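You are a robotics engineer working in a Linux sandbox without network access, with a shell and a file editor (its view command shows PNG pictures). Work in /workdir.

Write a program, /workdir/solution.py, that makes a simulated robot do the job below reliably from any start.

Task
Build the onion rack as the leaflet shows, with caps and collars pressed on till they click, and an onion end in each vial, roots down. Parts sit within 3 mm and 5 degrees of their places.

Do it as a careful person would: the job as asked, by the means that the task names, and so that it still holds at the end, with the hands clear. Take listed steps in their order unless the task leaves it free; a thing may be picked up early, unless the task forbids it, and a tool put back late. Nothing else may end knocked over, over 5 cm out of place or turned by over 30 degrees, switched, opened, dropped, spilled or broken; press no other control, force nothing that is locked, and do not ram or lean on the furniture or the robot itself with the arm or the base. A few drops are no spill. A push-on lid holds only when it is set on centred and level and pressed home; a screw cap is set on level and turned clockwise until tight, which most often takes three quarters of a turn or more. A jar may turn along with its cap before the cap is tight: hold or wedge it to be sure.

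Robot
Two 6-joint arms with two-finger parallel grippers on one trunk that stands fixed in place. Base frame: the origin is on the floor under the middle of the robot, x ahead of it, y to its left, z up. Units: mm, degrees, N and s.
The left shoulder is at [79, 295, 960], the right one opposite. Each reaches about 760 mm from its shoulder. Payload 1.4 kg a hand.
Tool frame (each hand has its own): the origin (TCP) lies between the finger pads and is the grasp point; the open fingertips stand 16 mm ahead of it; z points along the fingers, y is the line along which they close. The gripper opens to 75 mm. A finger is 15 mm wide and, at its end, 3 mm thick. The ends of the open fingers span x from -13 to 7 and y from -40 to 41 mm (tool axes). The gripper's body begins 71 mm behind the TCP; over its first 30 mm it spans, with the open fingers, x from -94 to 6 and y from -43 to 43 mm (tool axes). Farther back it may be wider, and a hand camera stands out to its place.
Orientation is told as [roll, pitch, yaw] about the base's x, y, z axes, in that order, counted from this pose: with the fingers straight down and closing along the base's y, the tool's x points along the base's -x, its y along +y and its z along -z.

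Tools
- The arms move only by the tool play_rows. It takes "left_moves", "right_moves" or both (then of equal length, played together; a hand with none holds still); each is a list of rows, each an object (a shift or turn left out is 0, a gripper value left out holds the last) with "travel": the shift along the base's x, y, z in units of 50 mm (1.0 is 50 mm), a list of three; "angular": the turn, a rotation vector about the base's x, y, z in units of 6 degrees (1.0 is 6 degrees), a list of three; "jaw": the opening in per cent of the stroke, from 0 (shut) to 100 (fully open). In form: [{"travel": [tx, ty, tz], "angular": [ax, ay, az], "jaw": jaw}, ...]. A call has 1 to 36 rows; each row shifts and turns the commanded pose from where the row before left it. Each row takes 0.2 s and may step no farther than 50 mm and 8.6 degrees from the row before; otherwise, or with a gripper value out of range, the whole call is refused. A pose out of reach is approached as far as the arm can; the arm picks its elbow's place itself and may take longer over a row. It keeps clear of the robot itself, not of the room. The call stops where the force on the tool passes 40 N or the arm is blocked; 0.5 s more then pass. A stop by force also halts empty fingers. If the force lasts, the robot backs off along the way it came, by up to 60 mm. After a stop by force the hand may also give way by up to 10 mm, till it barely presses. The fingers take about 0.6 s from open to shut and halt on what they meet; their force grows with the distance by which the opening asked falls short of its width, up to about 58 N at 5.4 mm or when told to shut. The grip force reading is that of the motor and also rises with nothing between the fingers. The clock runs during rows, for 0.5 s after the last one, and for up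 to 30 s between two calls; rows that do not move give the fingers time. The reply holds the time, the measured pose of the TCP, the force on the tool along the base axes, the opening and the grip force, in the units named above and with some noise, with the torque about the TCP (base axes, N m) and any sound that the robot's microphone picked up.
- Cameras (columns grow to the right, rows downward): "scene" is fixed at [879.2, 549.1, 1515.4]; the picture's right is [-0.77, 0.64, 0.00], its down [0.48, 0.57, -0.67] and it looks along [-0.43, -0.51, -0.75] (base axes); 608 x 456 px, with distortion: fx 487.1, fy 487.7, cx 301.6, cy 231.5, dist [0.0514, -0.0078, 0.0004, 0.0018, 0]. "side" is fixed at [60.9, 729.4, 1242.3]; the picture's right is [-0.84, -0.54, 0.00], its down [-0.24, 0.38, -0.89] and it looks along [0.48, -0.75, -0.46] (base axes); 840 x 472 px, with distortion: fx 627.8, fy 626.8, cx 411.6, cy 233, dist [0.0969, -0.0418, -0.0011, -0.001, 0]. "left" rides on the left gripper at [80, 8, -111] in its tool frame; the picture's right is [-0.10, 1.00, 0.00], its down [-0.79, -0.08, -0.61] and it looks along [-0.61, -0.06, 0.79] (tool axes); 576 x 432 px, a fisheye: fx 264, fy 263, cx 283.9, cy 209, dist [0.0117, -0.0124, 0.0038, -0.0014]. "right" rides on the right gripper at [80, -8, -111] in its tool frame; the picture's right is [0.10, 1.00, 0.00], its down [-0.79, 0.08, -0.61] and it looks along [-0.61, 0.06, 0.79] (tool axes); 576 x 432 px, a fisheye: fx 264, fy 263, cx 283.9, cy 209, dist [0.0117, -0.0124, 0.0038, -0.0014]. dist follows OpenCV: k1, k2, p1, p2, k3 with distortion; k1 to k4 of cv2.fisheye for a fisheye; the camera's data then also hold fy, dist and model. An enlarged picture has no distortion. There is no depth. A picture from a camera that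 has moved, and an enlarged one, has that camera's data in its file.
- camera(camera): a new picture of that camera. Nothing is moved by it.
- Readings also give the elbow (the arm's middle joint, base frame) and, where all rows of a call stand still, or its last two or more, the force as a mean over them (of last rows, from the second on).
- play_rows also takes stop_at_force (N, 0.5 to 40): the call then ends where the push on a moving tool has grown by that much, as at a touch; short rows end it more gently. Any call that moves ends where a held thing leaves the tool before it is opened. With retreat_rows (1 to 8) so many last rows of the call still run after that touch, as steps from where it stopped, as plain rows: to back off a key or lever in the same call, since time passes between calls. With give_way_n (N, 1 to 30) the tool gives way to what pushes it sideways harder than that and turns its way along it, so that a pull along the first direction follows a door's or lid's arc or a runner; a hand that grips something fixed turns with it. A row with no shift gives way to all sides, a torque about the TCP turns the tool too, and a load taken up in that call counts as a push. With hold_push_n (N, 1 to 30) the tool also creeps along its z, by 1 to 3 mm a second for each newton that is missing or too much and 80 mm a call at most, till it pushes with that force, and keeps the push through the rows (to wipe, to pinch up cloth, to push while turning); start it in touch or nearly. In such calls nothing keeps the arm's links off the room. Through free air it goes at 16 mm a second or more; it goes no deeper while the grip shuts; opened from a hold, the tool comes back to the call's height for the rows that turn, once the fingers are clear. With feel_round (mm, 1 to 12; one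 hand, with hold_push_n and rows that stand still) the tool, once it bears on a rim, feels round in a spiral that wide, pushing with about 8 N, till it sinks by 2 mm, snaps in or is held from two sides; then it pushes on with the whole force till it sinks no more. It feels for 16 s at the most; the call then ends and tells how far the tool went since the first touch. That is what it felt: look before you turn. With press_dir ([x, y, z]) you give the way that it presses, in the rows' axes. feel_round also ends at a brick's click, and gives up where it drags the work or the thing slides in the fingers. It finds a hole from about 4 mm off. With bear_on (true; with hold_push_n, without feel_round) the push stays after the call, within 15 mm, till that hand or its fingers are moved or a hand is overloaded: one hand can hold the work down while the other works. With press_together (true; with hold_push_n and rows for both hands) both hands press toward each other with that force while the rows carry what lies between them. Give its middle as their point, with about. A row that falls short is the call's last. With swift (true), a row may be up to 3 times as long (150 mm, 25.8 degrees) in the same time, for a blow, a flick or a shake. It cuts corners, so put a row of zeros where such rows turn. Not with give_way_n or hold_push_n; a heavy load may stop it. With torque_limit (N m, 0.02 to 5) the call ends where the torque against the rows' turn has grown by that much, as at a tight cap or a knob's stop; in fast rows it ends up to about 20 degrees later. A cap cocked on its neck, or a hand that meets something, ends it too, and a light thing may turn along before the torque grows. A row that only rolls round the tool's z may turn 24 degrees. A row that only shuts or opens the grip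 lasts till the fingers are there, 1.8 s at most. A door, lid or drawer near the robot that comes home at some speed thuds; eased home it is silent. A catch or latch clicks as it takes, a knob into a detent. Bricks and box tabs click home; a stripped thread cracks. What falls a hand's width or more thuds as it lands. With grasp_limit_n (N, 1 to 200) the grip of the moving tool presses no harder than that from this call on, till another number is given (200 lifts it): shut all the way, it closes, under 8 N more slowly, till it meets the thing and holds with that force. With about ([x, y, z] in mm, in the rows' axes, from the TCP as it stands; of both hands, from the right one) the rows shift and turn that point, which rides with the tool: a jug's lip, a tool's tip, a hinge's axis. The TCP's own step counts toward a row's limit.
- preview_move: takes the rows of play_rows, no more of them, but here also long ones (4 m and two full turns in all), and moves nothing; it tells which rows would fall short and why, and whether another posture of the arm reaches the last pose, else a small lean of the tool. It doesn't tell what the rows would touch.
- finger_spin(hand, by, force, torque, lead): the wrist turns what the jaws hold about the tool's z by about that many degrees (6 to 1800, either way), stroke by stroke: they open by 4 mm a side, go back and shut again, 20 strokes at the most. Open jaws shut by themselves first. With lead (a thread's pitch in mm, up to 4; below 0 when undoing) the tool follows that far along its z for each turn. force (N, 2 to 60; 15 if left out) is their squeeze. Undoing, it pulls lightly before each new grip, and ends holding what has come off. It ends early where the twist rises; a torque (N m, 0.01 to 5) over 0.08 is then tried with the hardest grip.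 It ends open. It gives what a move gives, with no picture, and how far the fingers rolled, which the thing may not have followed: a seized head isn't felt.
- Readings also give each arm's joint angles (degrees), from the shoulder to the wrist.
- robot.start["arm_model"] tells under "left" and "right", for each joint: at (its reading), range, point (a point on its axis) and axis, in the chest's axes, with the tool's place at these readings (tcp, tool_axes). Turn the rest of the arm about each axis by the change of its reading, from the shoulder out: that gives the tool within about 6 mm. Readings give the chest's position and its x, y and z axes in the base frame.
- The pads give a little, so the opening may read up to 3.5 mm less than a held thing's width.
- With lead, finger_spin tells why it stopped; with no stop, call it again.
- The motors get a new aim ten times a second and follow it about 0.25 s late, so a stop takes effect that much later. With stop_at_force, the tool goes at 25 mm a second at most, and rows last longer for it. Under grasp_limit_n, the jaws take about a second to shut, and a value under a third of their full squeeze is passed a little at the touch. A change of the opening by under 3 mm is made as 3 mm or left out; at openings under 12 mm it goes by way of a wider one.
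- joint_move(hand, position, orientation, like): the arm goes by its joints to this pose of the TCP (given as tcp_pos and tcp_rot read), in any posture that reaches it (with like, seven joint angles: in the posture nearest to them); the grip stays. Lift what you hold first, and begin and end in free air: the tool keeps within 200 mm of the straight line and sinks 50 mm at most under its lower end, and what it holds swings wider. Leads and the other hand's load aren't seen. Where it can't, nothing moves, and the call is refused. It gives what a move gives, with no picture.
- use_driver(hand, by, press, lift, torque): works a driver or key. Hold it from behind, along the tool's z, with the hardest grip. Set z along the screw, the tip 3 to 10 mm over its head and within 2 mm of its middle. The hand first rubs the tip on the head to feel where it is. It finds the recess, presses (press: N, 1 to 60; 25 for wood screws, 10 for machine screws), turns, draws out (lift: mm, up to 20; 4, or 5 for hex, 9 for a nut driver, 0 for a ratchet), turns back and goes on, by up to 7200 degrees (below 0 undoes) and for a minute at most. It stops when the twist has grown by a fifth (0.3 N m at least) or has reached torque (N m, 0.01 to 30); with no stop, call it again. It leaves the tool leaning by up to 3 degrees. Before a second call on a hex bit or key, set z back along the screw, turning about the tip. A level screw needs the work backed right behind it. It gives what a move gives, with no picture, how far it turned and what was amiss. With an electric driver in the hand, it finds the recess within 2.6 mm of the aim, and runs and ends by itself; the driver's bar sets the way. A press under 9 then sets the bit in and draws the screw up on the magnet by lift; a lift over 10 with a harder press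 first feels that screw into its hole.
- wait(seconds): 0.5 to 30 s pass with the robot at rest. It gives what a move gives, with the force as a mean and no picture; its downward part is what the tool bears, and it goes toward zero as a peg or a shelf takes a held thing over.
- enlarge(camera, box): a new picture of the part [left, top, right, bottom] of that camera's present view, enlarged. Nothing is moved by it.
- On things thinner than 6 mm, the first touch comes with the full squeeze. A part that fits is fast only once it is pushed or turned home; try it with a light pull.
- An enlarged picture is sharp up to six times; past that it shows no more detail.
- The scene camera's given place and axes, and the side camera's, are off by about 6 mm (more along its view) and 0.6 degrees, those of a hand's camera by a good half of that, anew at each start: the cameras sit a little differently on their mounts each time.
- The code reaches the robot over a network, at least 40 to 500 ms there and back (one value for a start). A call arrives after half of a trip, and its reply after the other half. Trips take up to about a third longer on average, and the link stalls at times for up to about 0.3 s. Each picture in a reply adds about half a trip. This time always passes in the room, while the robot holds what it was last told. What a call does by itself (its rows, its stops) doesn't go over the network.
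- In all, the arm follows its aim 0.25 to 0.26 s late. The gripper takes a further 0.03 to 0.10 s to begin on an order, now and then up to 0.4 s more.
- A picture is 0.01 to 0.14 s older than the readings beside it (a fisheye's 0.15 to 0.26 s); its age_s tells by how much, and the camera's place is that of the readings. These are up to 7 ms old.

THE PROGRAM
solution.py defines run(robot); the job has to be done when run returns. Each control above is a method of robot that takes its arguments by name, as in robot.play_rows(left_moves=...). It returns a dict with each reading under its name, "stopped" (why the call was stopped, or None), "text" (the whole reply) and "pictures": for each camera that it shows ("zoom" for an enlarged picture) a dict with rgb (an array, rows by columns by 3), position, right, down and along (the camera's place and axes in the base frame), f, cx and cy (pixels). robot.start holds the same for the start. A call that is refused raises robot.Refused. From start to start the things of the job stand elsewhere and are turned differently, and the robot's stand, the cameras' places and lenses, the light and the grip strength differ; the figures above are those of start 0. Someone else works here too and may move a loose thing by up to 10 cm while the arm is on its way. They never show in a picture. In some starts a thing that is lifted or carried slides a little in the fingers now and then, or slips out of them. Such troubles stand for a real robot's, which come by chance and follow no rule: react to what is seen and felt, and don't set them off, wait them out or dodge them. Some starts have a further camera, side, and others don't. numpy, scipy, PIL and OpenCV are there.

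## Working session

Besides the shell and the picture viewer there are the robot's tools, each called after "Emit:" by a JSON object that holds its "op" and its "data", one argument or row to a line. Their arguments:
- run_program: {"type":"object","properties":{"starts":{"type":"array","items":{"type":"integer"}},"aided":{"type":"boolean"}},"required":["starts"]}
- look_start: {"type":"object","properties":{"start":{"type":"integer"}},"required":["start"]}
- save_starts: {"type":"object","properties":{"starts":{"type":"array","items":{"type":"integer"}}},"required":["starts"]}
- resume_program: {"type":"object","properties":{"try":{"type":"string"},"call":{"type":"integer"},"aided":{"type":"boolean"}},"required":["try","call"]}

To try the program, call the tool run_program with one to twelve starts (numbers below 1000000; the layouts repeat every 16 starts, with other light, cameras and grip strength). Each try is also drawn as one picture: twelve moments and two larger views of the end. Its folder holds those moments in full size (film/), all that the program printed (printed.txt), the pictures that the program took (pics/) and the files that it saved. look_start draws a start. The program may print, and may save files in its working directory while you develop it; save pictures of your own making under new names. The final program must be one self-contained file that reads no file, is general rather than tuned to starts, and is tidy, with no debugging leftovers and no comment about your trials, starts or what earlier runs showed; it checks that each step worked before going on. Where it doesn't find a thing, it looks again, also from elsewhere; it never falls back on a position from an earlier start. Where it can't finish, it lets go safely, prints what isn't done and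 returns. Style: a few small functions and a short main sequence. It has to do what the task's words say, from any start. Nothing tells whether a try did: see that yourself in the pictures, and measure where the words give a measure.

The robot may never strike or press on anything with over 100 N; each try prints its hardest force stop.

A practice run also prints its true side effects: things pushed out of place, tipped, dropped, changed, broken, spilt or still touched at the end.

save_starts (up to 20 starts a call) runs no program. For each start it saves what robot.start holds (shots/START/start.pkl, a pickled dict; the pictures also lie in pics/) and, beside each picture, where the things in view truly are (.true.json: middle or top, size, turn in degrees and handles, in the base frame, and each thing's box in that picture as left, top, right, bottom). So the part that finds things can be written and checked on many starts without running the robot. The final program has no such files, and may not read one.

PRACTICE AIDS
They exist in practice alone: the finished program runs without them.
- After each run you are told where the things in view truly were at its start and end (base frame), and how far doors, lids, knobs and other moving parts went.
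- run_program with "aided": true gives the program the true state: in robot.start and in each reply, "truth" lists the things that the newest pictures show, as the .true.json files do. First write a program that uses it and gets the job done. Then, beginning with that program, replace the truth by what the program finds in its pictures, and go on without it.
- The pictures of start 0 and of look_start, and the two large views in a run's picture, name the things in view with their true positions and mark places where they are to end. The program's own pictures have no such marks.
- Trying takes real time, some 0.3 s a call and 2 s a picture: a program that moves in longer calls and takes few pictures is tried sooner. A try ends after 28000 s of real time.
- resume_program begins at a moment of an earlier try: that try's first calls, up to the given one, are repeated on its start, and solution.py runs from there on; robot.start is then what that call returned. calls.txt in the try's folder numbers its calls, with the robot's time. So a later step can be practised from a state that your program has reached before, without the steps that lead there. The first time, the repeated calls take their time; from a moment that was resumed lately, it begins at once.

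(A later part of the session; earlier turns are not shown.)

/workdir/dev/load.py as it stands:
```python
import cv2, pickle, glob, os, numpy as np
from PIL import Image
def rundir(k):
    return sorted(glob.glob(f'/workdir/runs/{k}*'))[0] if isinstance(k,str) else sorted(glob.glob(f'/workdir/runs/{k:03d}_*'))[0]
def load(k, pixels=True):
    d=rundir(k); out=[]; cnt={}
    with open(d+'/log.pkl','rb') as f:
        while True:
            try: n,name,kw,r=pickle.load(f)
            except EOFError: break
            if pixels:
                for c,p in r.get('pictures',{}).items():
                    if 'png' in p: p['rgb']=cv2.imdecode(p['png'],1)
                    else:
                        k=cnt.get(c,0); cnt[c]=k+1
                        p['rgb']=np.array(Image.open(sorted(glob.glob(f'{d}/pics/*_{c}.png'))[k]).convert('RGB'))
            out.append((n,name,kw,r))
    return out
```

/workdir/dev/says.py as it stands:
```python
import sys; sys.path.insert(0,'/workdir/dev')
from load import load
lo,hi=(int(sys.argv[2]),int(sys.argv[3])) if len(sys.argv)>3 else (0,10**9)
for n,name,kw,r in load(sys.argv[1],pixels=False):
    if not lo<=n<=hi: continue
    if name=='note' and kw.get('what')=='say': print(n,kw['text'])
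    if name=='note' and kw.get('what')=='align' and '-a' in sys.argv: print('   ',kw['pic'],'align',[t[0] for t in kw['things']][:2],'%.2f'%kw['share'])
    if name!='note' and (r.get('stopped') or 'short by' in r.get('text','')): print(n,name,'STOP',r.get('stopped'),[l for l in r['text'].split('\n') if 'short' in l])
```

Emit:
{"op": "run_program", "data": {
  "starts": [32,33,34,35,36,37,38,39],
  "aided": true
}}

```text
start 32: the program ran to its end; ended at 1039 s after 512 calls; force stops 0; side effects: none; picture: runs/017_start32/film.png
truly, at the start (base frame, mm): slate base middle [530.0, -42.0, 754.0], turned -85.0 degrees; square post middle [412.0, 254.0, 780.0], turned -178.0 degrees; square post middle [413.0, -72.0, 780.0], turned -63.0 degrees; vial rail middle [686.0, 41.0, 758.0], turned -96.0 degrees; growing vial middle [402.0, 308.0, 784.0], turned -152.0 degrees; green onion end middle [566.0, -310.0, 759.0], turned -66.0 degrees; growing vial middle [415.0, 102.0, 784.0], turned -112.0 degrees; green onion end middle [583.0, -347.0, 759.0], turned -66.0 degrees; growing vial middle [594.0, 347.0, 784.0], turned -93.0 degrees; green onion end middle [600.0, -383.0, 759.0], turned -66.0 degrees; growing vial middle [523.0, 196.0, 784.0], turned 36.0 degrees; green onion end middle [616.0, -420.0, 759.0], turned -66.0 degrees; post cap middle [508.0, 300.0, 749.0], turned -124.0 degrees; post cap middle [772.0, 239.0, 749.0], turned -21.0 degrees; vial collar middle [419.0, -3.0, 749.0], turned -123.0 degrees; vial collar middle [429.0, -215.0, 749.0], turned -176.0 degrees
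truly, at the end (base frame, mm): slate base middle [530.0, -42.0, 754.0], turned -85.0 degrees; square post middle [519.0, 89.0, 794.0], turned -85.0 degrees; square post middle [542.0, -174.0, 794.0], turned -85.0 degrees; vial rail middle [526.0, -50.0, 774.0], turned -111.0 degrees; growing vial middle [402.0, 308.0, 784.0], turned -152.0 degrees; green onion end middle [566.0, -310.0, 759.0], turned -66.0 degrees; growing vial middle [415.0, 102.0, 784.0], turned -112.0 degrees; green onion end middle [583.0, -347.0, 759.0], turned -66.0 degrees; growing vial middle [594.0, 347.0, 784.0], turned -93.0 degrees; green onion end middle [600.0, -383.0, 759.0], turned -66.0 degrees; growing vial middle [523.0, 196.0, 784.0], turned 36.0 degrees; green onion end middle [616.0, -420.0, 759.0], turned -66.0 degrees; post cap middle [472.0, 284.0, 749.0], turned 165.0 degrees; post cap middle [772.0, 239.0, 749.0], turned -21.0 degrees; vial collar middle [419.0, -3.0, 749.0], turned -123.0 degrees; vial collar middle [429.0, -215.0, 749.0], turned -176.0 degrees
Trying again: the rack is not where it was seen.
Trying again: the rack is not where it was seen.
Trying again: the rack is not where it was seen.
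Trying again: the rack is not where it was seen.
Trying again: the rack is not where it was seen.
Trying again: the rack is not where it was seen.
Trying again: the rack is not where it was seen.
Trying again: the rack is not where it was seen.
Not done: a cap could not be put in.

start 33: the program ran to its end; ended at 1513 s after 749 calls; force stops 0; side effects: none; picture: runs/017_start33/film.png
truly, at the start (base frame, mm): slate base middle [424.0, -93.0, 754.0], turned -92.0 degrees; square post middle [339.0, 47.0, 780.0], turned 41.0 degrees; square post middle [731.0, 236.0, 780.0], turned -31.0 degrees; vial rail middle [573.0, -65.0, 758.0], turned -83.0 degrees; growing vial middle [282.0, 286.0, 784.0], turned 29.0 degrees; green onion end middle [451.0, -315.0, 759.0], turned -70.0 degrees; growing vial middle [375.0, 158.0, 784.0], turned -76.0 degrees; green onion end middle [465.0, -352.0, 759.0], turned -70.0 degrees; growing vial middle [310.0, 207.0, 784.0], turned -112.0 degrees; green onion end middle [478.0, -390.0, 759.0], turned -70.0 degrees; growing vial middle [466.0, 192.0, 784.0], turned -117.0 degrees; green onion end middle [492.0, -427.0, 759.0], turned -70.0 degrees; post cap middle [500.0, 96.0, 749.0], turned 82.0 degrees; post cap middle [592.0, 151.0, 749.0], turned -53.0 degrees; vial collar middle [476.0, -536.0, 749.0], turned 23.0 degrees; vial collar middle [603.0, -314.0, 749.0], turned -73.0 degrees
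truly, at the end (base frame, mm): slate base middle [424.0, -93.0, 754.0], turned -92.0 degrees; square post middle [420.0, -224.0, 794.0], turned -2.0 degrees; square post middle [429.0, 40.0, 794.0], turned -2.0 degrees; vial rail middle [424.0, -93.0, 818.0], turned -92.0 degrees; growing vial middle [421.0, -177.0, 798.0], turned -13.0 degrees; green onion end middle [420.0, -121.0, 826.0], turned -130.0 degrees; growing vial middle [425.0, -65.0, 798.0], turned -104.0 degrees; green onion end middle [428.0, -8.0, 826.0], turned -106.0 degrees; growing vial middle [423.0, -121.0, 798.0], turned -147.0 degrees; green onion end middle [422.0, -179.0, 826.0], turned 6.0 degrees; growing vial middle [427.0, -8.0, 798.0], turned -147.0 degrees; green onion end middle [422.0, -65.0, 827.0], turned -106.0 degrees; post cap middle [420.0, -224.0, 833.0], turned 70.0 degrees; post cap middle [429.0, 40.0, 833.0], turned -85.0 degrees; vial collar middle [421.0, -177.0, 845.0], turned 146.0 degrees; vial collar middle [423.0, -121.0, 845.0], turned -41.0 degrees
Trying again: a cap is not where it was seen.
Trying again: a cap is not where it was seen.
Trying again: a cap is not where it was seen.
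Trying again: a cap is not where it was seen.
Trying again: a cap is not where it was seen.
Trying again: a vial does not go into its place.

start 34: the program ran to its end; ended at 1270 s after 638 calls; force stops 0; side effects: none; picture: runs/017_start34/film.png
truly, at the start (base frame, mm): slate base middle [457.0, -144.0, 754.0], turned 85.0 degrees; square post middle [415.0, 171.0, 780.0], turned -16.0 degrees; square post middle [657.0, 204.0, 780.0], turned 155.0 degrees; vial rail middle [574.0, -146.0, 758.0], turned -96.0 degrees; growing vial middle [377.0, 249.0, 784.0], turned 163.0 degrees; green onion end middle [553.0, -363.0, 759.0], turned -75.0 degrees; growing vial middle [486.0, 166.0, 784.0], turned -72.0 degrees; green onion end middle [564.0, -402.0, 759.0], turned -75.0 degrees; growing vial middle [525.0, 241.0, 784.0], turned -104.0 degrees; green onion end middle [574.0, -441.0, 759.0], turned -75.0 degrees; growing vial middle [399.0, 74.0, 784.0], turned -79.0 degrees; green onion end middle [584.0, -479.0, 759.0], turned -75.0 degrees; post cap middle [660.0, 130.0, 749.0], turned 124.0 degrees; post cap middle [556.0, 64.0, 749.0], turned -47.0 degrees; vial collar middle [335.0, -198.0, 749.0], turned -135.0 degrees; vial collar middle [307.0, -380.0, 749.0], turned 105.0 degrees
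truly, at the end (base frame, mm): slate base middle [457.0, -144.0, 754.0], turned 85.0 degrees; square post middle [469.0, -12.0, 794.0], turned -5.0 degrees; square post middle [445.0, -276.0, 794.0], turned 85.0 degrees; vial rail middle [457.0, -144.0, 818.0], turned -95.0 degrees; growing vial middle [449.0, -228.0, 798.0], turned 129.0 degrees; green onion end middle [462.0, -61.0, 827.0], turned -80.0 degrees; growing vial middle [459.0, -116.0, 798.0], turned -102.0 degrees; green onion end middle [451.0, -230.0, 827.0], turned -146.0 degrees; growing vial middle [465.0, -60.0, 798.0], turned -150.0 degrees; green onion end middle [452.0, -170.0, 827.0], turned -131.0 degrees; growing vial middle [454.0, -172.0, 798.0], turned -118.0 degrees; green onion end middle [461.0, -117.0, 827.0], turned -110.0 degrees; post cap middle [445.0, -276.0, 833.0], turned 70.0 degrees; post cap middle [469.0, -12.0, 833.0], turned -53.0 degrees; vial collar middle [459.0, -116.0, 845.0], turned -119.0 degrees; vial collar middle [449.0, -228.0, 845.0], turned 120.0 degrees
Trying again: the vial cannot be put in as it now sits in the hand.
Trying again: the rack is not where it was seen.
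Trying again: the rack is not where it was seen.

start 35: the program ran to its end; ended at 1875 s after 834 calls; force stops 0; side effects: none; picture: runs/017_start35/film.png
truly, at the start (base frame, mm): slate base middle [483.0, -128.0, 754.0], turned -92.0 degrees; square post middle [401.0, -80.0, 780.0], turned 170.0 degrees; square post middle [650.0, 217.0, 780.0], turned 99.0 degrees; vial rail middle [611.0, -86.0, 758.0], turned 94.0 degrees; growing vial middle [351.0, 276.0, 784.0], turned -133.0 degrees; green onion end middle [588.0, -384.0, 759.0], turned -91.0 degrees; growing vial middle [355.0, 56.0, 784.0], turned -64.0 degrees; green onion end middle [587.0, -424.0, 759.0], turned -91.0 degrees; growing vial middle [390.0, 163.0, 784.0], turned 159.0 degrees; green onion end middle [586.0, -464.0, 759.0], turned -91.0 degrees; growing vial middle [452.0, 159.0, 784.0], turned 176.0 degrees; green onion end middle [585.0, -504.0, 759.0], turned -91.0 degrees; post cap middle [523.0, 117.0, 749.0], turned 87.0 degrees; post cap middle [707.0, 156.0, 749.0], turned 95.0 degrees; vial collar middle [474.0, -534.0, 749.0], turned -103.0 degrees; vial collar middle [461.0, -407.0, 749.0], turned -41.0 degrees
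truly, at the end (base frame, mm): slate base middle [483.0, -128.0, 754.0], turned -92.0 degrees; square post middle [479.0, -259.0, 794.0], turned 178.0 degrees; square post middle [488.0, 5.0, 794.0], turned 88.0 degrees; vial rail middle [484.0, -128.0, 818.0], turned 88.0 degrees; growing vial middle [480.0, -212.0, 798.0], turned 140.0 degrees; green onion end middle [482.0, -212.0, 826.0], turned -150.0 degrees; growing vial middle [483.0, -156.0, 798.0], turned -90.0 degrees; green onion end middle [416.0, 196.0, 745.0], turned 58.0 degrees; growing vial middle [484.0, -100.0, 798.0], turned 134.0 degrees; green onion end middle [586.0, -461.0, 759.0], turned -91.0 degrees; growing vial middle [487.0, -43.0, 798.0], turned 150.0 degrees; green onion end middle [585.0, -501.0, 759.0], turned -91.0 degrees; post cap middle [488.0, 5.0, 833.0], turned 56.0 degrees; post cap middle [479.0, -259.0, 833.0], turned 55.0 degrees; vial collar middle [484.0, -100.0, 845.0], turned -47.0 degrees; vial collar middle [480.0, -212.0, 845.0], turned -14.0 degrees
Trying again: a cap is not where it was seen.
Trying again: the vial cannot be put in as it now sits in the hand.
Trying again: a onion slipped out of the fingers.
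Trying again: the rack is not where it was seen.
Trying again: the rack is not where it was seen.
Trying again: a onion is not where it was seen.
Trying again: the rack is not where it was seen.
Trying again: the fingers did not close on the onion.
Trying again: the fingers did not close on the onion.
Not done: a onion could not be put in.

start 36: the program ran to its end; ended at 1325 s after 697 calls; force stops 0; side effects: none; picture: runs/017_start36/film.png
truly, at the start (base frame, mm): slate base middle [420.0, -120.0, 754.0], turned -88.0 degrees; square post middle [480.0, 180.0, 780.0], turned -178.0 degrees; square post middle [465.0, 245.0, 780.0], turned 133.0 degrees; vial rail middle [567.0, -196.0, 758.0], turned -80.0 degrees; growing vial middle [281.0, 253.0, 784.0], turned -83.0 degrees; green onion end middle [498.0, -406.0, 759.0], turned -82.0 degrees; growing vial middle [327.0, 195.0, 784.0], turned -31.0 degrees; green onion end middle [503.0, -446.0, 759.0], turned -82.0 degrees; growing vial middle [400.0, 199.0, 784.0], turned -60.0 degrees; green onion end middle [508.0, -486.0, 759.0], turned -82.0 degrees; growing vial middle [531.0, 29.0, 784.0], turned -163.0 degrees; green onion end middle [514.0, -525.0, 759.0], turned -82.0 degrees; post cap middle [501.0, 113.0, 749.0], turned 58.0 degrees; post cap middle [569.0, 177.0, 749.0], turned -16.0 degrees; vial collar middle [305.0, -256.0, 749.0], turned 63.0 degrees; vial collar middle [292.0, -347.0, 749.0], turned 12.0 degrees
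truly, at the end (base frame, mm): slate base middle [420.0, -120.0, 754.0], turned -88.0 degrees; square post middle [416.0, 12.0, 794.0], turned 92.0 degrees; square post middle [425.0, -252.0, 794.0], turned 92.0 degrees; vial rail middle [421.0, -120.0, 818.0], turned -88.0 degrees; growing vial middle [423.0, -204.0, 798.0], turned -144.0 degrees; green onion end middle [415.0, -36.0, 827.0], turned -90.0 degrees; growing vial middle [422.0, -148.0, 798.0], turned -75.0 degrees; green onion end middle [417.0, -93.0, 826.0], turned -114.0 degrees; growing vial middle [417.0, -36.0, 798.0], turned -95.0 degrees; green onion end middle [421.0, -147.0, 826.0], turned -104.0 degrees; growing vial middle [419.0, -92.0, 798.0], turned 174.0 degrees; green onion end middle [421.0, -204.0, 827.0], turned -109.0 degrees; post cap middle [425.0, -252.0, 833.0], turned 41.0 degrees; post cap middle [416.0, 12.0, 833.0], turned -45.0 degrees; vial collar middle [417.0, -36.0, 845.0], turned 83.0 degrees; vial collar middle [422.0, -148.0, 845.0], turned 73.0 degrees
Trying again: the fingers did not close on the rail.
Trying again: the fingers did not close on the rail.
Trying again: the fingers did not close on the rail.
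Trying again: a vial does not go into its place.

start 37: the program ran to its end; ended at 1659 s after 851 calls; force stops 0; side effects: none; picture: runs/017_start37/film.png
truly, at the start (base frame, mm): slate base middle [553.0, -55.0, 754.0], turned -96.0 degrees; square post middle [365.0, 12.0, 780.0], turned -158.0 degrees; square post middle [401.0, 169.0, 780.0], turned -149.0 degrees; vial rail middle [669.0, -17.0, 758.0], turned -86.0 degrees; growing vial middle [433.0, 358.0, 784.0], turned -54.0 degrees; green onion end middle [588.0, -259.0, 759.0], turned -90.0 degrees; growing vial middle [457.0, 268.0, 784.0], turned -100.0 degrees; green onion end middle [588.0, -299.0, 759.0], turned -90.0 degrees; growing vial middle [530.0, 283.0, 784.0], turned -86.0 degrees; green onion end middle [588.0, -339.0, 759.0], turned -90.0 degrees; growing vial middle [624.0, 252.0, 784.0], turned 49.0 degrees; green onion end middle [588.0, -379.0, 759.0], turned -90.0 degrees; post cap middle [550.0, 173.0, 749.0], turned -147.0 degrees; post cap middle [616.0, 178.0, 749.0], turned -44.0 degrees; vial collar middle [443.0, -176.0, 749.0], turned -137.0 degrees; vial collar middle [629.0, -486.0, 749.0], turned -112.0 degrees
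truly, at the end (base frame, mm): slate base middle [553.0, -55.0, 754.0], turned -96.0 degrees; square post middle [539.0, -186.0, 794.0], turned 174.0 degrees; square post middle [567.0, 76.0, 794.0], turned -96.0 degrees; vial rail middle [554.0, -54.0, 818.0], turned -96.0 degrees; growing vial middle [550.0, -83.0, 798.0], turned -79.0 degrees; green onion end middle [560.0, 28.0, 826.0], turned -81.0 degrees; growing vial middle [544.0, -138.0, 798.0], turned -141.0 degrees; green onion end middle [542.0, -136.0, 826.0], turned -81.0 degrees; growing vial middle [563.0, 29.0, 798.0], turned -122.0 degrees; green onion end middle [552.0, -83.0, 826.0], turned -53.0 degrees; growing vial middle [556.0, -27.0, 798.0], turned 23.0 degrees; green onion end middle [557.0, -26.0, 826.0], turned -85.0 degrees; post cap middle [539.0, -186.0, 833.0], turned -172.0 degrees; post cap middle [567.0, 76.0, 833.0], turned -59.0 degrees; vial collar middle [544.0, -138.0, 845.0], turned -113.0 degrees; vial collar middle [563.0, 29.0, 845.0], turned -8.0 degrees
Trying again: a post does not go into its place.
Trying again: the fingers did not close on the rail.
Trying again: the vial cannot be put in as it now sits in the hand.
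Trying again: the fingers did not close on the onion.
Trying again: a onion slipped out of the fingers.
Trying again: a onion is not where it was seen.
Trying again: a onion is not where it was seen.

start 38: the program ran to its end; ended at 2415 s after 1078 calls; force stops 0; side effects: none; picture: runs/017_start38/film.png
truly, at the start (base frame, mm): slate base middle [451.0, -42.0, 754.0], turned -83.0 degrees; square post middle [529.0, 159.0, 780.0], turned 46.0 degrees; square post middle [345.0, 71.0, 780.0], turned -121.0 degrees; vial rail middle [577.0, -88.0, 758.0], turned -96.0 degrees; growing vial middle [278.0, 288.0, 784.0], turned -142.0 degrees; green onion end middle [497.0, -314.0, 759.0], turned -84.0 degrees; growing vial middle [325.0, 212.0, 784.0], turned -78.0 degrees; green onion end middle [502.0, -354.0, 759.0], turned -84.0 degrees; growing vial middle [456.0, 304.0, 784.0], turned -88.0 degrees; green onion end middle [506.0, -394.0, 759.0], turned -84.0 degrees; growing vial middle [303.0, 133.0, 784.0], turned -45.0 degrees; green onion end middle [511.0, -433.0, 759.0], turned -84.0 degrees; post cap middle [453.0, 228.0, 749.0], turned -61.0 degrees; post cap middle [544.0, 226.0, 749.0], turned -143.0 degrees; vial collar middle [402.0, -246.0, 749.0], turned 5.0 degrees; vial collar middle [348.0, -58.0, 749.0], turned 44.0 degrees
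truly, at the end (base frame, mm): slate base middle [439.0, 44.0, 754.0], turned -83.0 degrees; square post middle [423.0, 174.0, 794.0], turned 97.0 degrees; square post middle [457.0, -88.0, 794.0], turned -173.0 degrees; vial rail middle [439.0, 44.0, 818.0], turned -83.0 degrees; growing vial middle [450.0, -39.0, 798.0], turned -165.0 degrees; green onion end middle [429.0, 126.0, 826.0], turned -63.0 degrees; growing vial middle [443.0, 16.0, 798.0], turned -100.0 degrees; green onion end middle [343.0, -410.0, 745.0], turned -120.0 degrees; growing vial middle [436.0, 71.0, 798.0], turned -121.0 degrees; green onion end middle [352.0, -483.0, 746.0], turned -120.0 degrees; growing vial middle [429.0, 127.0, 798.0], turned -45.0 degrees; green onion end middle [438.0, 72.0, 827.0], turned -94.0 degrees; post cap middle [457.0, -88.0, 833.0], turned 7.0 degrees; post cap middle [423.0, 174.0, 833.0], turned -146.0 degrees; vial collar middle [443.0, 16.0, 845.0], turned 42.0 degrees; vial collar middle [429.0, 127.0, 845.0], turned 83.0 degrees
Trying again: the rack is not where it was seen.
Trying again: the fingers did not close on the post.
Trying again: a cap is not where it was seen.
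Trying again: a cap is not where it was seen.
Trying again: the vial cannot be put in as it now sits in the hand.
Trying again: the rack is not where it was seen.
Trying again: the fingers did not close on the onion.
Trying again: the rack is not where it was seen.
Trying again: the rack is not where it was seen.
Trying again: the rack is not where it was seen.
Trying again: the rack is not where it was seen.
Trying again: the right arm was stopped on its way.
Trying again: the left arm was stopped on its way.
Trying again: the left arm was stopped on its way.
Trying again: the left arm was stopped on its way.
Trying again: the left arm was stopped on its way.
Trying again: the left arm was stopped on its way.
Trying again: the left arm was stopped on its way.
Not done: a onion could not be put in.

start 39: the program ran to its end; ended at 751 s after 379 calls; force stops 0; side effects: none; picture: runs/017_start39/film.png
truly, at the start (base frame, mm): slate base middle [459.0, 18.0, 754.0], turned -100.0 degrees; square post middle [303.0, 427.0, 780.0], turned 153.0 degrees; square post middle [408.0, 215.0, 780.0], turned -46.0 degrees; vial rail middle [589.0, 2.0, 758.0], turned -83.0 degrees; growing vial middle [350.0, 266.0, 784.0], turned -59.0 degrees; green onion end middle [538.0, -208.0, 759.0], turned -90.0 degrees; growing vial middle [427.0, 294.0, 784.0], turned -64.0 degrees; green onion end middle [538.0, -248.0, 759.0], turned -90.0 degrees; growing vial middle [489.0, 414.0, 784.0], turned -113.0 degrees; green onion end middle [538.0, -288.0, 759.0], turned -90.0 degrees; growing vial middle [636.0, 208.0, 784.0], turned 46.0 degrees; green onion end middle [538.0, -328.0, 759.0], turned -90.0 degrees; post cap middle [554.0, 214.0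, 749.0], turned 92.0 degrees; post cap middle [705.0, 283.0, 749.0], turned 160.0 degrees; vial collar middle [387.0, -403.0, 749.0], turned -17.0 degrees; vial collar middle [366.0, -263.0, 749.0], turned -101.0 degrees
truly, at the end (base frame, mm): slate base middle [459.0, 18.0, 754.0], turned -100.0 degrees; square post middle [436.0, -111.0, 794.0], turned 170.0 degrees; square post middle [481.0, 149.0, 794.0], turned -10.0 degrees; vial rail middle [458.0, 19.0, 818.0], turned -100.0 degrees; growing vial middle [350.0, 266.0, 784.0], turned -59.0 degrees; green onion end middle [538.0, -208.0, 759.0], turned -90.0 degrees; growing vial middle [427.0, 294.0, 784.0], turned -64.0 degrees; green onion end middle [538.0, -248.0, 759.0], turned -90.0 degrees; growing vial middle [489.0, 414.0, 784.0], turned -113.0 degrees; green onion end middle [538.0, -288.0, 759.0], turned -90.0 degrees; growing vial middle [636.0, 208.0, 784.0], turned 46.0 degrees; green onion end middle [538.0, -328.0, 759.0], turned -90.0 degrees; post cap middle [481.0, 149.0, 833.0], turned 74.0 degrees; post cap middle [788.0, 258.0, 749.0], turned 162.0 degrees; vial collar middle [387.0, -403.0, 749.0], turned -17.0 degrees; vial collar middle [366.0, -263.0, 749.0], turned -101.0 degrees
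Trying again: a cap is not where it was seen.
Trying again: no hand can take a cap to its place.
Trying again: no hand can take a cap to its place.
Trying again: no hand can take a cap to its place.
Trying again: no hand can take a cap to its place.
Trying again: no hand can take a cap to its place.
Trying again: no hand can take a cap to its place.
Trying again: no hand can take a cap to its place.
Not done: a cap could not be put in.
```

```bash
cd /workdir/dev && python3 says.py 017_start33 | cut -c1-210 | head -120
```

```text
43 STOCK 8s rail[570, -69] post[334, 41] post[733, 231] cap[497, 89] cap[594, 147] collar[288, -193] collar[467, -541] collar[265, -513] collar[597, -318] onion[445, -319] onion[460, -357] onion[472, -395] onio
43 PLAN post right final [334  41 778] -> [ 414 -228  754] cost 0.2 pitch 12>12 hold [-1.5  0.  55.8] t=70 cpu 0
51   picked: moved [0.3 3.  3.5] share 0.88 gap 25.1 load [-0.5  0.   0. ] true (array([ 0.7, -1.2, -2.6]), 1)
53   sight load 0.86 [ 0.1 -0.2 -0.5  0.4  0.5 -0.1] rack 0.95 [ 0.2  0.4 -1.1] tilt 8 true (array([ 0.6,  0.5, -0.6]), 8)
55   sight load 0.88 [ 0.1 -0.1 -0.2  0.1 -0.   0.3] rack 0.87 [-0.   0.  -0.2] tilt 8 true (array([ 0.6,  0.6, -1.1]), 8)
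58    enter True h 1.3 [-1.3  0.   1.2  0.4 -0.  -0. ] F [1.9, -0.5, 4.7] gap 25.1 clicks 0 true (array([-0.4, -0.1, -0. ]), 1)
59    sink True h 1.3 [-1.2  0.1  1.2  0.4 -0.  -0. ] F [1.1, -1.9, 4.5] gap 25.1 clicks 0 true (array([-0.4, -0.1, -0. ]), 1)
63   CHECK post 0.79 [ 1.   0.1 -0.   0.  -1.3  0.5] true (array([-0.4, -0.1, -0. ]), 0)
63 PLAN post left final [733 231 782] -> [425  35 754] cost 3.2 pitch 51>51 hold [-5.4  0.  53.4] t=38 cpu 0
72   picked: moved [ 4.6  4.5 -2.1] share 0.53 gap 25.1 load [-3.1  0.  -0.5] true (array([-10.5,  -1.6,  -1. ]), 2)
74   sight load 0.63 [-3.3 -0.4 -2.3  1.3 -2.6  1.2] rack 0.92 [-1.4  0.7  1.2] tilt 11 true (array([-9.5,  0.5, -2.1]), 9)
76   sight load 0.64 [ 0.4 -0.1 -0.4  0.7  0.5  0.8] rack 0.80 [ 0.2  0.3 -0. ] tilt 8 true (array([-9.7,  0.9, -1.9]), 7)
79    enter False h 14.7 [ 4.2 -4.5 14.3 -0.7 -1.3  0.2] F [-3.2, 3.5, 8.2] gap 25.1 clicks 0 true (array([-5.7, -1.8, 14. ]), 1)
83   sight load 0.72 [ 2.4 -0.3 -2.8  0.2 -0.  -0.4] rack 0.92 [0.5 0.2 0.7] tilt 9 true (array([-6.5,  0.5, -1.9]), 7)
85   sight load 0.70 [-0.1 -0.   0.1  0.1 -0.   0.1] rack 0.70 [-0.3 -0.5 -0.5] tilt 8 true (array([-6.4,  1.1, -1.3]), 7)
88    enter False h 14.1 [ 4.4 -3.4 13.8 -0.7 -0.9  0.1] F [-5.5, 4.5, 9.4] gap 25.1 clicks 0 true (array([-1.8, -1.8, 14. ]), 1)
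92   sight load 0.74 [ 3.3 -0.1 -3.1 -0.   2.1 -0.2] rack 0.94 [-0.3 -0.5  0.5] tilt 6 true (array([-2.8,  0.7, -0.6]), 6)
94   sight load 0.85 [ 1.7 -0.2 -1.4  0.1  2.3 -0.2] rack 0.85 [-0.9  0.  -0.6] tilt 7 true (array([-2.9,  0.9, -0.6]), 8)
97    enter False h 11.5 [ 1.3  0.3 11.1  0.9 -1.2 -0.3] F [-5.1, 0.4, 10.0] gap 25.1 clicks 0 true (array([-1.7,  0.1, 12. ]), 4)
101   sight load 0.80 [ 0.3  0.3 -0.2 -0.5  0.7 -0. ] rack 0.84 [1.2 1.  0.7] tilt 7 true (array([-2.9,  0.9, -0.4]), 9)
103   sight load 0.82 [ 0.1 -0.  -0.   0.1  0.5  0.1] rack 0.75 [-0.7  0.2 -1.7] tilt 9 true (array([-3.3,  1.4, -1.7]), 11)
106    enter True h 6.9 [ 0.1 -1.5  6.8 -0.   0.1 -0.4] F [-2.3, 3.2, 5.5] gap 25.1 clicks 0 true (array([-1.7,  0.1,  6. ]), 4)
108    sink True h 2.5 [ 0.6 -1.5  2.4  0.3  0.3 -1. ] F [4.4, -3.9, -1.7] gap 25.1 clicks 0 true (array([-1.6,  0.1,  1. ]), 3)
112   CHECK post 0.83 [ 0.4  0.1  0.4 -0.1  0.3  0. ] true (array([0.4, 1.1, 0. ]), 0)
112 PLAN rail right final [570 -69 756] -> [420 -96 812] cost 1.4 pitch 21>21 hold [ 0.   4.2 14.5] t=122 cpu 0
121   picked: moved [ 8.2 -4.5  1.3] share 0.94 gap 28.1 load [-2.4  0.  -0.8] true (array([-9.5,  3.9, -2.9]), 2)
123   sight load 0.78 [ 0.8 -0.1  0.6 -0.1  0.9  0.1] rack 0.86 [0.5 0.4 1.1] tilt 1 true (array([-0.1,  0.9,  0.5]), 1)
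125   sight load 0.77 [ 0.  -0.1 -0.  -0.  -0.  -0. ] rack 0.89 [-0.3 -0.5 -1.3] tilt 0 true (array([0.1, 0. , 0.5]), 1)
128    enter True h 5.2 [-4.3 -1.6  4.2 -0.2  0.8 -0.3] F [-0.5, 0.4, 1.6] gap 28.1 clicks 0 true (array([-4., -1.,  4.]), 1)
129    sink True h 0.5 [-1.9 -0.   0.1 -0.1  0.5 -0.3] F [0.5, 0.4, 3.8] gap 28.1 clicks 0 true (array([-2.,  0.,  1.]), 0)
133   CHECK rail 0.88 [-0.3  0.3  0.1  0.   0.2  0. ] true (array([0., 1., 0.]), 0)
133 PLAN cap left final [594 147 748] -> [426  35 824] cost 2.5 pitch 21>21 hold [-2.9  0.  20.5] t=217 cpu 1
142   picked: moved [-3.   0.7 -1.8] share 0.90 gap 22.6 load [0.3 0.  0.7] true (array([-2.6, -0.6,  0.6]), 1)
144   sight load 0.95 [ 0.9 -0.3 -1.9 -0.1  2.3  0. ] rack 0.64 [-0.9 -0.2  0.5] tilt 2 true (array([-0.6,  1.8,  0.3]), 0)
146   sight load 0.94 [ 0.2 -0.  -0.2  0.3  0.1 -0.1] rack 0.63 [-0.3 -0.4  0.1] tilt 0 true (array([-0.8,  1.1,  0.1]), 2)
149    enter True h 0.2 [-0.2 -0.7  0.1  0.1 -0.1 -0.2] F [-2.8, 1.4, 4.2] gap 22.6 clicks 0 true (array([-0.6,  0.1,  2.1]), 3)
152    press True h -0.5 [-0.4 -0.8 -0.6  0.3  0.  -0.4] F [-0.8, 0.7, 1.3] gap 22.6 clicks 1 true (array([-0.6,  0.1,  0.1]), 2)
156   CHECK cap 0.75 [ 0.6 -0.3  0.1 -1.  -0.9 -0. ] true (array([0.4, 0.1, 0.1]), 0)
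156 PLAN cap right final [497  89 744] -> [ 415 -228  824] cost 4.4 pitch 27>27 hold [-5.1 -1.9 24.7] t=256 cpu 0
159 TROUBLE a cap is not where it was seen
197 STOCK 6s cap[497, 90] collar[287, -193] collar[467, -542] collar[265, -513] collar[595, -320] onion[445, -319] onion[472, -395] onion[461, -357] onion[487, -433] vial[371, 157] vial[463, 188] vial[304, 205]
197 PLAN cap right final [497  90 747] -> [ 415 -228  824] cost 3.8 pitch 27>27 hold [-3.4 -1.2 20.1] t=381 cpu 0
201 TROUBLE a cap is not where it was seen
239 STOCK 6s cap[494, 93] collar[288, -193] collar[466, -542] collar[265, -513] collar[595, -320] onion[445, -319] onion[472, -395] onion[486, -432] onion[461, -357] vial[371, 157] vial[463, 187] vial[305, 205]
239 PLAN cap right final [494  93 748] -> [ 415 -228  824] cost 3.5 pitch 27>27 hold [-3.4 -1.2 20.1] t=468 cpu 0
243 TROUBLE a cap is not where it was seen
281 STOCK 6s cap[495, 93] collar[287, -193] collar[467, -542] collar[265, -514] collar[595, -321] onion[445, -319] onion[475, -394] onion[461, -357] onion[487, -433] vial[371, 157] vial[463, 187] vial[304, 205]
281 PLAN cap right final [495  93 747] -> [ 415 -228  824] cost 3.6 pitch 27>27 hold [-3.4 -1.2 20.1] t=557 cpu 0
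285 TROUBLE a cap is not where it was seen
323 STOCK 5s cap[495, 93] collar[288, -193] collar[467, -541] collar[266, -512] collar[595, -320] onion[462, -357] onion[445, -319] onion[476, -395] onion[488, -432] vial[371, 156] vial[312, 206] vial[463, 188]
323 PLAN cap right final [495  93 748] -> [ 415 -228  824] cost 3.5 pitch 27>27 hold [-3.4 -1.2 20.1] t=644 cpu 0
327 TROUBLE a cap is not where it was seen
365 STOCK 6s cap[496, 93] collar[288, -193] collar[466, -542] collar[265, -513] collar[595, -320] onion[472, -395] onion[445, -319] onion[462, -357] onion[488, -432] vial[371, 156] vial[462, 188] vial[305, 205]
365 PLAN cap right final [496  93 747] -> [ 415 -228  824] cost 3.7 pitch 27>27 hold [-3.4 -1.2 20.1] t=731 cpu 0
373   picked: moved [11.9 -5.4  4.1] share 0.91 gap 22.2 load [3.9 0.  1.8] true (array([-13.4,   1.6,  -3.8]), 0)
375   sight load 0.92 [ 2.1  0.4  0.3 -0.2  2.   0.1] rack 0.56 [ 0.6  0.1 -0.2] tilt 2 true (array([-0.3,  0.6, -0.4]), 0)
377   sight load 0.91 [ 0.  -0.  -0.1  0.2  0.  -0.1] rack 0.57 [-0.4  0.3 -0.3] tilt 1 true (array([-0.4,  0.3, -0.1]), 2)
380    enter True h 0.8 [ 0.2 -0.6  0.8 -0.1 -0.2  0.2] F [-0.9, 0.0, 5.0] gap 22.2 clicks 0 true (array([ 0.6, -0.1,  2.1]), 3)
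383    press True h 0.4 [-0.4 -0.4  0.3 -0.1 -0.   0.5] F [-0.3, -0.2, -1.2] gap 22.2 clicks 1 true (array([-1.4, -0.1,  0.1]), 2)
387   CHECK cap 0.86 [ 0.2 -0.   0.6  0.7  0.4  0. ] true (array([ 0.6, -0.1,  0.1]), 0)
387 PLAN vial left final [462 188 782] -> [425 -12 754] cost 3.9 pitch 18>18 hold [-2.4  0.4 91.6] t=699 cpu 1
396   picked: moved [0.2 1.1 0.3] share 0.96 gap 30.2 load [-0.7  0.   0.4] true (array([ 2.3, -0.3,  1.8]), 1)
398   sight load 0.81 [-0.5 -0.1 -0.8  0.2 -0.1 -0.1] rack 0.76 [-2.1 -1.   0.8] tilt 9 true (array([-1.6,  1.4, -0.2]), 7)
400   sight load 0.80 [-0.1 -0.1  0.1 -0.2  0.   0.1] rack 0.77 [-0.1 -0.3  0. ] tilt 9 true (array([-1.4,  0.8,  0. ]), 7)
403    enter True h 52.1 [-3.4  1.8 51.9  0.2  0.7  0. ] F [4.0, -3.8, 0.5] gap 30.2 clicks 0 true (array([-4.4,  1.4, 52. ]), 1)
404    sink True h -1.1 [-0.9  0.4 -1.1 -0.1  0.2  0.2] F [-4.4, 3.4, 1.3] gap 30.2 clicks 0 true (array([ 0.1,  1.1, -0. ]), 0)
408   CHECK vial 0.98 [-0.5  0.1  0.4 -0.5 -0.1 -0. ] true (array([ 0.1,  1.1, -0. ]), 0)
408 PLAN vial left final [371 156 781] -> [422 -69 754] cost 4.1 pitch 18>18 hold [-2.3  0.8 91.6] t=818 cpu 1
416   picked: moved [ 0.5 -1.8  1. ] share 0.93 gap 30.8 load [2.1 0.  0.2] true (array([ 1.4, -0.3,  1.6]), 0)
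418   sight load 0.83 [-0.7  0.4  0.6 -0.4  0.2  0.1] rack 0.73 [-0.6  0.4  1.2] tilt 8 true (array([-1.2,  2.6,  0.3]), 7)
420   sight load 0.89 [-0.5 -0.2  1.  -0.3  0.2  0.1] rack 0.70 [0.3 0.4 0.1] tilt 8 true (array([-1.7,  3.7,  0.6]), 8)
423    enter True h 54.4 [-2.2  0.1 54.3 -0.1  0.4 -0.1] F [-1.8, 2.1, -1.0] gap 30.8 clicks 0 true (array([-3.3,  2.7, 56. ]), 1)
424    sink True h -1.5 [-0.  -0.9 -1.7 -0.4 -0.1  0.1] F [1.1, -1.2, 1.3] gap 30.8 clicks 0 true (array([-1.,  2.,  1.]), 1)
428   CHECK vial 0.93 [-0.2 -0.5  0.2 -0.   0.1 -0. ] true (array([ 0.,  1., -0.]), 0)
428 PLAN vial right final [305 205 783] -> [ 420 -124  753] cost 4.3 pitch 27>27 hold [-1.2 -3.4 91.1] t=780 cpu 1
437   picked: moved [2.6 5.7 1.5] share 0.93 gap 30.8 load [3.7 0.  2.1] true (array([-0.1, -7.8, -2.5]), 1)
439   sight load 0.76 [-0.3  0.1 -0.1  0.1 -0.4 -0. ] rack 0.68 [-0.3  1.6 -0.7] tilt 9 true (array([-4.3, -1.6,  0.5]), 8)
441   sight load 0.77 [-0.1  0.1 -0.5 -0.   0.2  0. ] rack 0.65 [-0.3 -0.3  0.4] tilt 8 true (array([-4.2, -1.7,  1.5]), 7)
444    enter True h 53.3 [-5.5  0.8 53.   0.2  1.   0.8] F [-0.4, -0.1, 2.0] gap 30.8 clicks 0 true (array([-6.1, -1.2, 55. ]), 1)
445    sink True h 0.0 [-0.5  1.9 -0.1  0.4  0.1  0.8] F [-0.7, 0.3, 2.2] gap 30.8 clicks 0 true (array([-2., -0.,  2.]), 2)
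449   CHECK vial 0.90 [ 0.1 -0.4  0.  -0.5  0.7  0. ] true (array([1., 1., 0.]), 0)
449 PLAN vial right final [276 285 782] -> [ 416 -179  754] cost 6.1 pitch 39>39 hold [-1.7 -4.7 90.2] t=904 cpu 0
457   picked: moved [3.7 6.6 1.7] share 0.82 gap 30.2 load [-2.2  0.   0.8] true (array([ 0.7, -6.1, -0.4]), 1)
459   sight load 0.73 [-3.1 -0.7 -1.9  0.6 -0.1 -0.5] rack 0.74 [ 0.1 -0.3 -1.3] tilt 9 true (array([-4.1, -6.1,  0.5]), 10)
461   sight load 0.93 [-0.  -0.  -0.1  0.6 -0.2 -0.6] rack 0.71 [-0.1  0.1  0.3] tilt 8 true (array([-3.2, -6.2,  0.6]), 8)
464    enter False h 67.6 [ 2.1  1.8 67.3  0.7 -0.7  0.2] F [-1.3, -0.7, 7.9] gap 30.2 clicks 0 true (array([ 3.2, 56.9,  0.5]), 0)
468   sight load 0.88 [ 1.   0.7 -0.8 -0.3  0.9  0.3] rack 0.72 [ 0.3 -0.3  1. ] tilt 7 true (array([-3.3, -6.1,  0.9]), 7)
470   sight load 0.79 [ 0.1 -1.  -0.1  0.   0.2  0. ] rack 0.72 [-0.2  0.3 -0.8] tilt 8 true (array([-4.4, -5.5,  0.6]), 8)
473    enter False h 67.7 [ 1.6  0.5 67.5  0.3 -0.6  0.1] F [-2.6, -2.3, 8.0] gap 30.0 clicks 0 true (array([ 3.1, 56.9,  0.5]), 0)
477   sight load 0.91 [ 0.4  1.2 -0.2 -0.2  0.2  0.1] rack 0.72 [ 0.2 -0.2  0.8] tilt 7 true (array([-3.6, -6.7,  0.7]), 7)
479   sight load 0.82 [-0.1 -1.   0.1  0.2  0.  -0.2] rack 0.73 [-0.5  0.3 -0.4] tilt 8 true (array([-3.6, -6. ,  0.6]), 8)
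482    enter False h 67.1 [ 1.3  0.6 67.   0.2 -0.5  0.3] F [-1.6, -1.7, 8.2] gap 30.0 clicks 0 true (array([ 3.2, 56.9,  0.4]), 0)
486   sight load 0.79 [ 0.2  0.2 -0.3 -0.2  0.2  0.1] rack 0.74 [ 0.7 -0.3  0.5] tilt 8 true (array([-3.8, -6.5,  1.1]), 7)
488   sight load 0.76 [ 0.2  0.  -0.3 -0.2  0.   0.2] rack 0.73 [-0.5  0.1 -0.9] tilt 8 true (array([-3.8, -5.9,  0.1]), 8)
491    enter False h 67.7 [ 0.4  0.2 67.6  0.3 -0.6  0.1] F [-4.7, -1.2, 7.5] gap 30.0 clicks 0 true (array([ 3.3, 56.9,  0.5]), 0)
495   sight load 0.78 [ 0.   0.   0.1  0.   0.1 -0. ] rack 0.73 [ 0.5 -0.1  0.9] tilt 8 true (array([-3.4, -5.7,  0.9]), 8)
497   sight load 0.78 [ 0.   0.1  0.   0.1  0.1 -0.1] rack 0.75 [-0.6  0.6 -0.7] tilt 8 true (array([-4.2, -5.6,  0.8]), 8)
500    enter False h 67.7 [ 2.2  1.  67.4  0.4 -1.   0. ] F [-2.1, -2.0, 9.4] gap 30.0 clicks 0 true (array([ 3.2, 56.9,  0.4]), 0)
502 TROUBLE a vial does not go into its place
510   set down vial load 0.79 [-0.   1.3  0.1 -0.4  0.3  0.3] true (array([-4.4, -7.5,  1.9]), 0)
548 STOCK 5s collar[289, -193] collar[467, -542] collar[266, -513] collar[596, -318] onion[447, -318] onion[474, -393] onion[460, -355] onion[487, -433] vial[309, 81]
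548 PLAN vial right final [309  81 782] -> [ 416 -179  754] cost 4.0 pitch 15>15 hold [-1.  -1.8 91.7] t=1090 cpu 0
556   picked: moved [ 2.3  4.  -0.3] share 0.96 gap 30.0 load [-0.   0.  -0.6] true (array([-1.2, -3.9,  1. ]), 0)
558   sight load 0.84 [ 0.4 -0.  -2.7  0.6 -0.5 -0.1] rack 0.75 [ 0.4 -0.9 -0.7] tilt 9 true (array([-1. , -2.2,  0.9]), 8)
560   sight load 0.88 [ 0.5  0.   0.1 -0.   0.9  0. ] rack 0.76 [-0.6  0.3 -0.2] tilt 7 true (array([-2. , -1.7,  1.6]), 8)
563    enter True h 54.4 [-2.3  0.8 54.1  0.   0.8  0.2] F [-0.8, -1.0, 0.5] gap 30.0 clicks 0 true (array([ 1.2, 55.9,  1.3]), 3)
564    sink True h 0.5 [0.5 1.8 0.4 0.2 0.  0.4] F [0.6, -0.7, 2.3] gap 30.0 clicks 0 true (array([-1.1, -0.1,  2. ]), 0)
568   CHECK vial 1.00 [-0.5  0.4  0.9 -0.1 -0.1 -0. ] true (array([-0.1,  0.9,  0. ]), 0)
568 PLAN collar left final [ 289 -193  749] -> [423 -11 835] cost 1.3 pitch 21>21 hold [-1.4  2.5 22.5] t=1059 cpu 1
577   picked: moved [-0.7 -2.3  2.9] share 0.78 gap 32.1 load [-1.3  0.  -0.9] true None
579   sight load 0.74 [-1.8 -0.8 -1.5  0.4  0.4 -0.1] rack 0.56 [ 0.7 -1.2  1.4] tilt 0 true None
581   sight load 0.77 [ 0.2  0.  -0.3  0.2  0.1 -0.1] rack 0.67 [ 0.4 -0.3 -1.4] tilt 0 true None
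584    enter False h 7.0 [ 4.3 -4.5  6.6 -0.8 -1.3  0.3] F [1.6, -0.7, 6.0] gap 32.1 clicks 0 true None
588   sight load 0.77 [ 0.1 -0.1 -0.1  0.1  0.  -0. ] rack 0.65 [ 0.1 -0.7  0.8] tilt 8 true None
590   sight load 0.75 [ 0.1  0.1 -0.1 -0.4  0.1  0.2] rack 0.67 [-0.8 -0.1 -0.4] tilt 9 true None
593    enter True h 1.7 [-1.   0.5  1.7 -0.   0.2 -0.1] F [-0.5, 0.2, 2.3] gap 32.1 clicks 0 true None
597    press True h 1.1 [-1.4  0.9  1.   0.1  0.5 -0.2] F [4.0, -3.9, 1.5] gap 32.1 clicks 1 true None
601   CHECK collar 0.79 [ 0.3 -0.3  0.5 -0.1  0.2 -0. ] true None
601 PLAN collar right final [ 596 -318  749] -> [ 420 -125  835] cost 1.3 pitch 18>18 hold [-2.5  0.  22.6] t=1141 cpu 1
610   picked: moved [ 6.7 -4.4 -0.3] share 0.77 gap 31.9 load [0.5 0.  0.2] true (array([-4.3,  3.6, -0.5]), 1)
```

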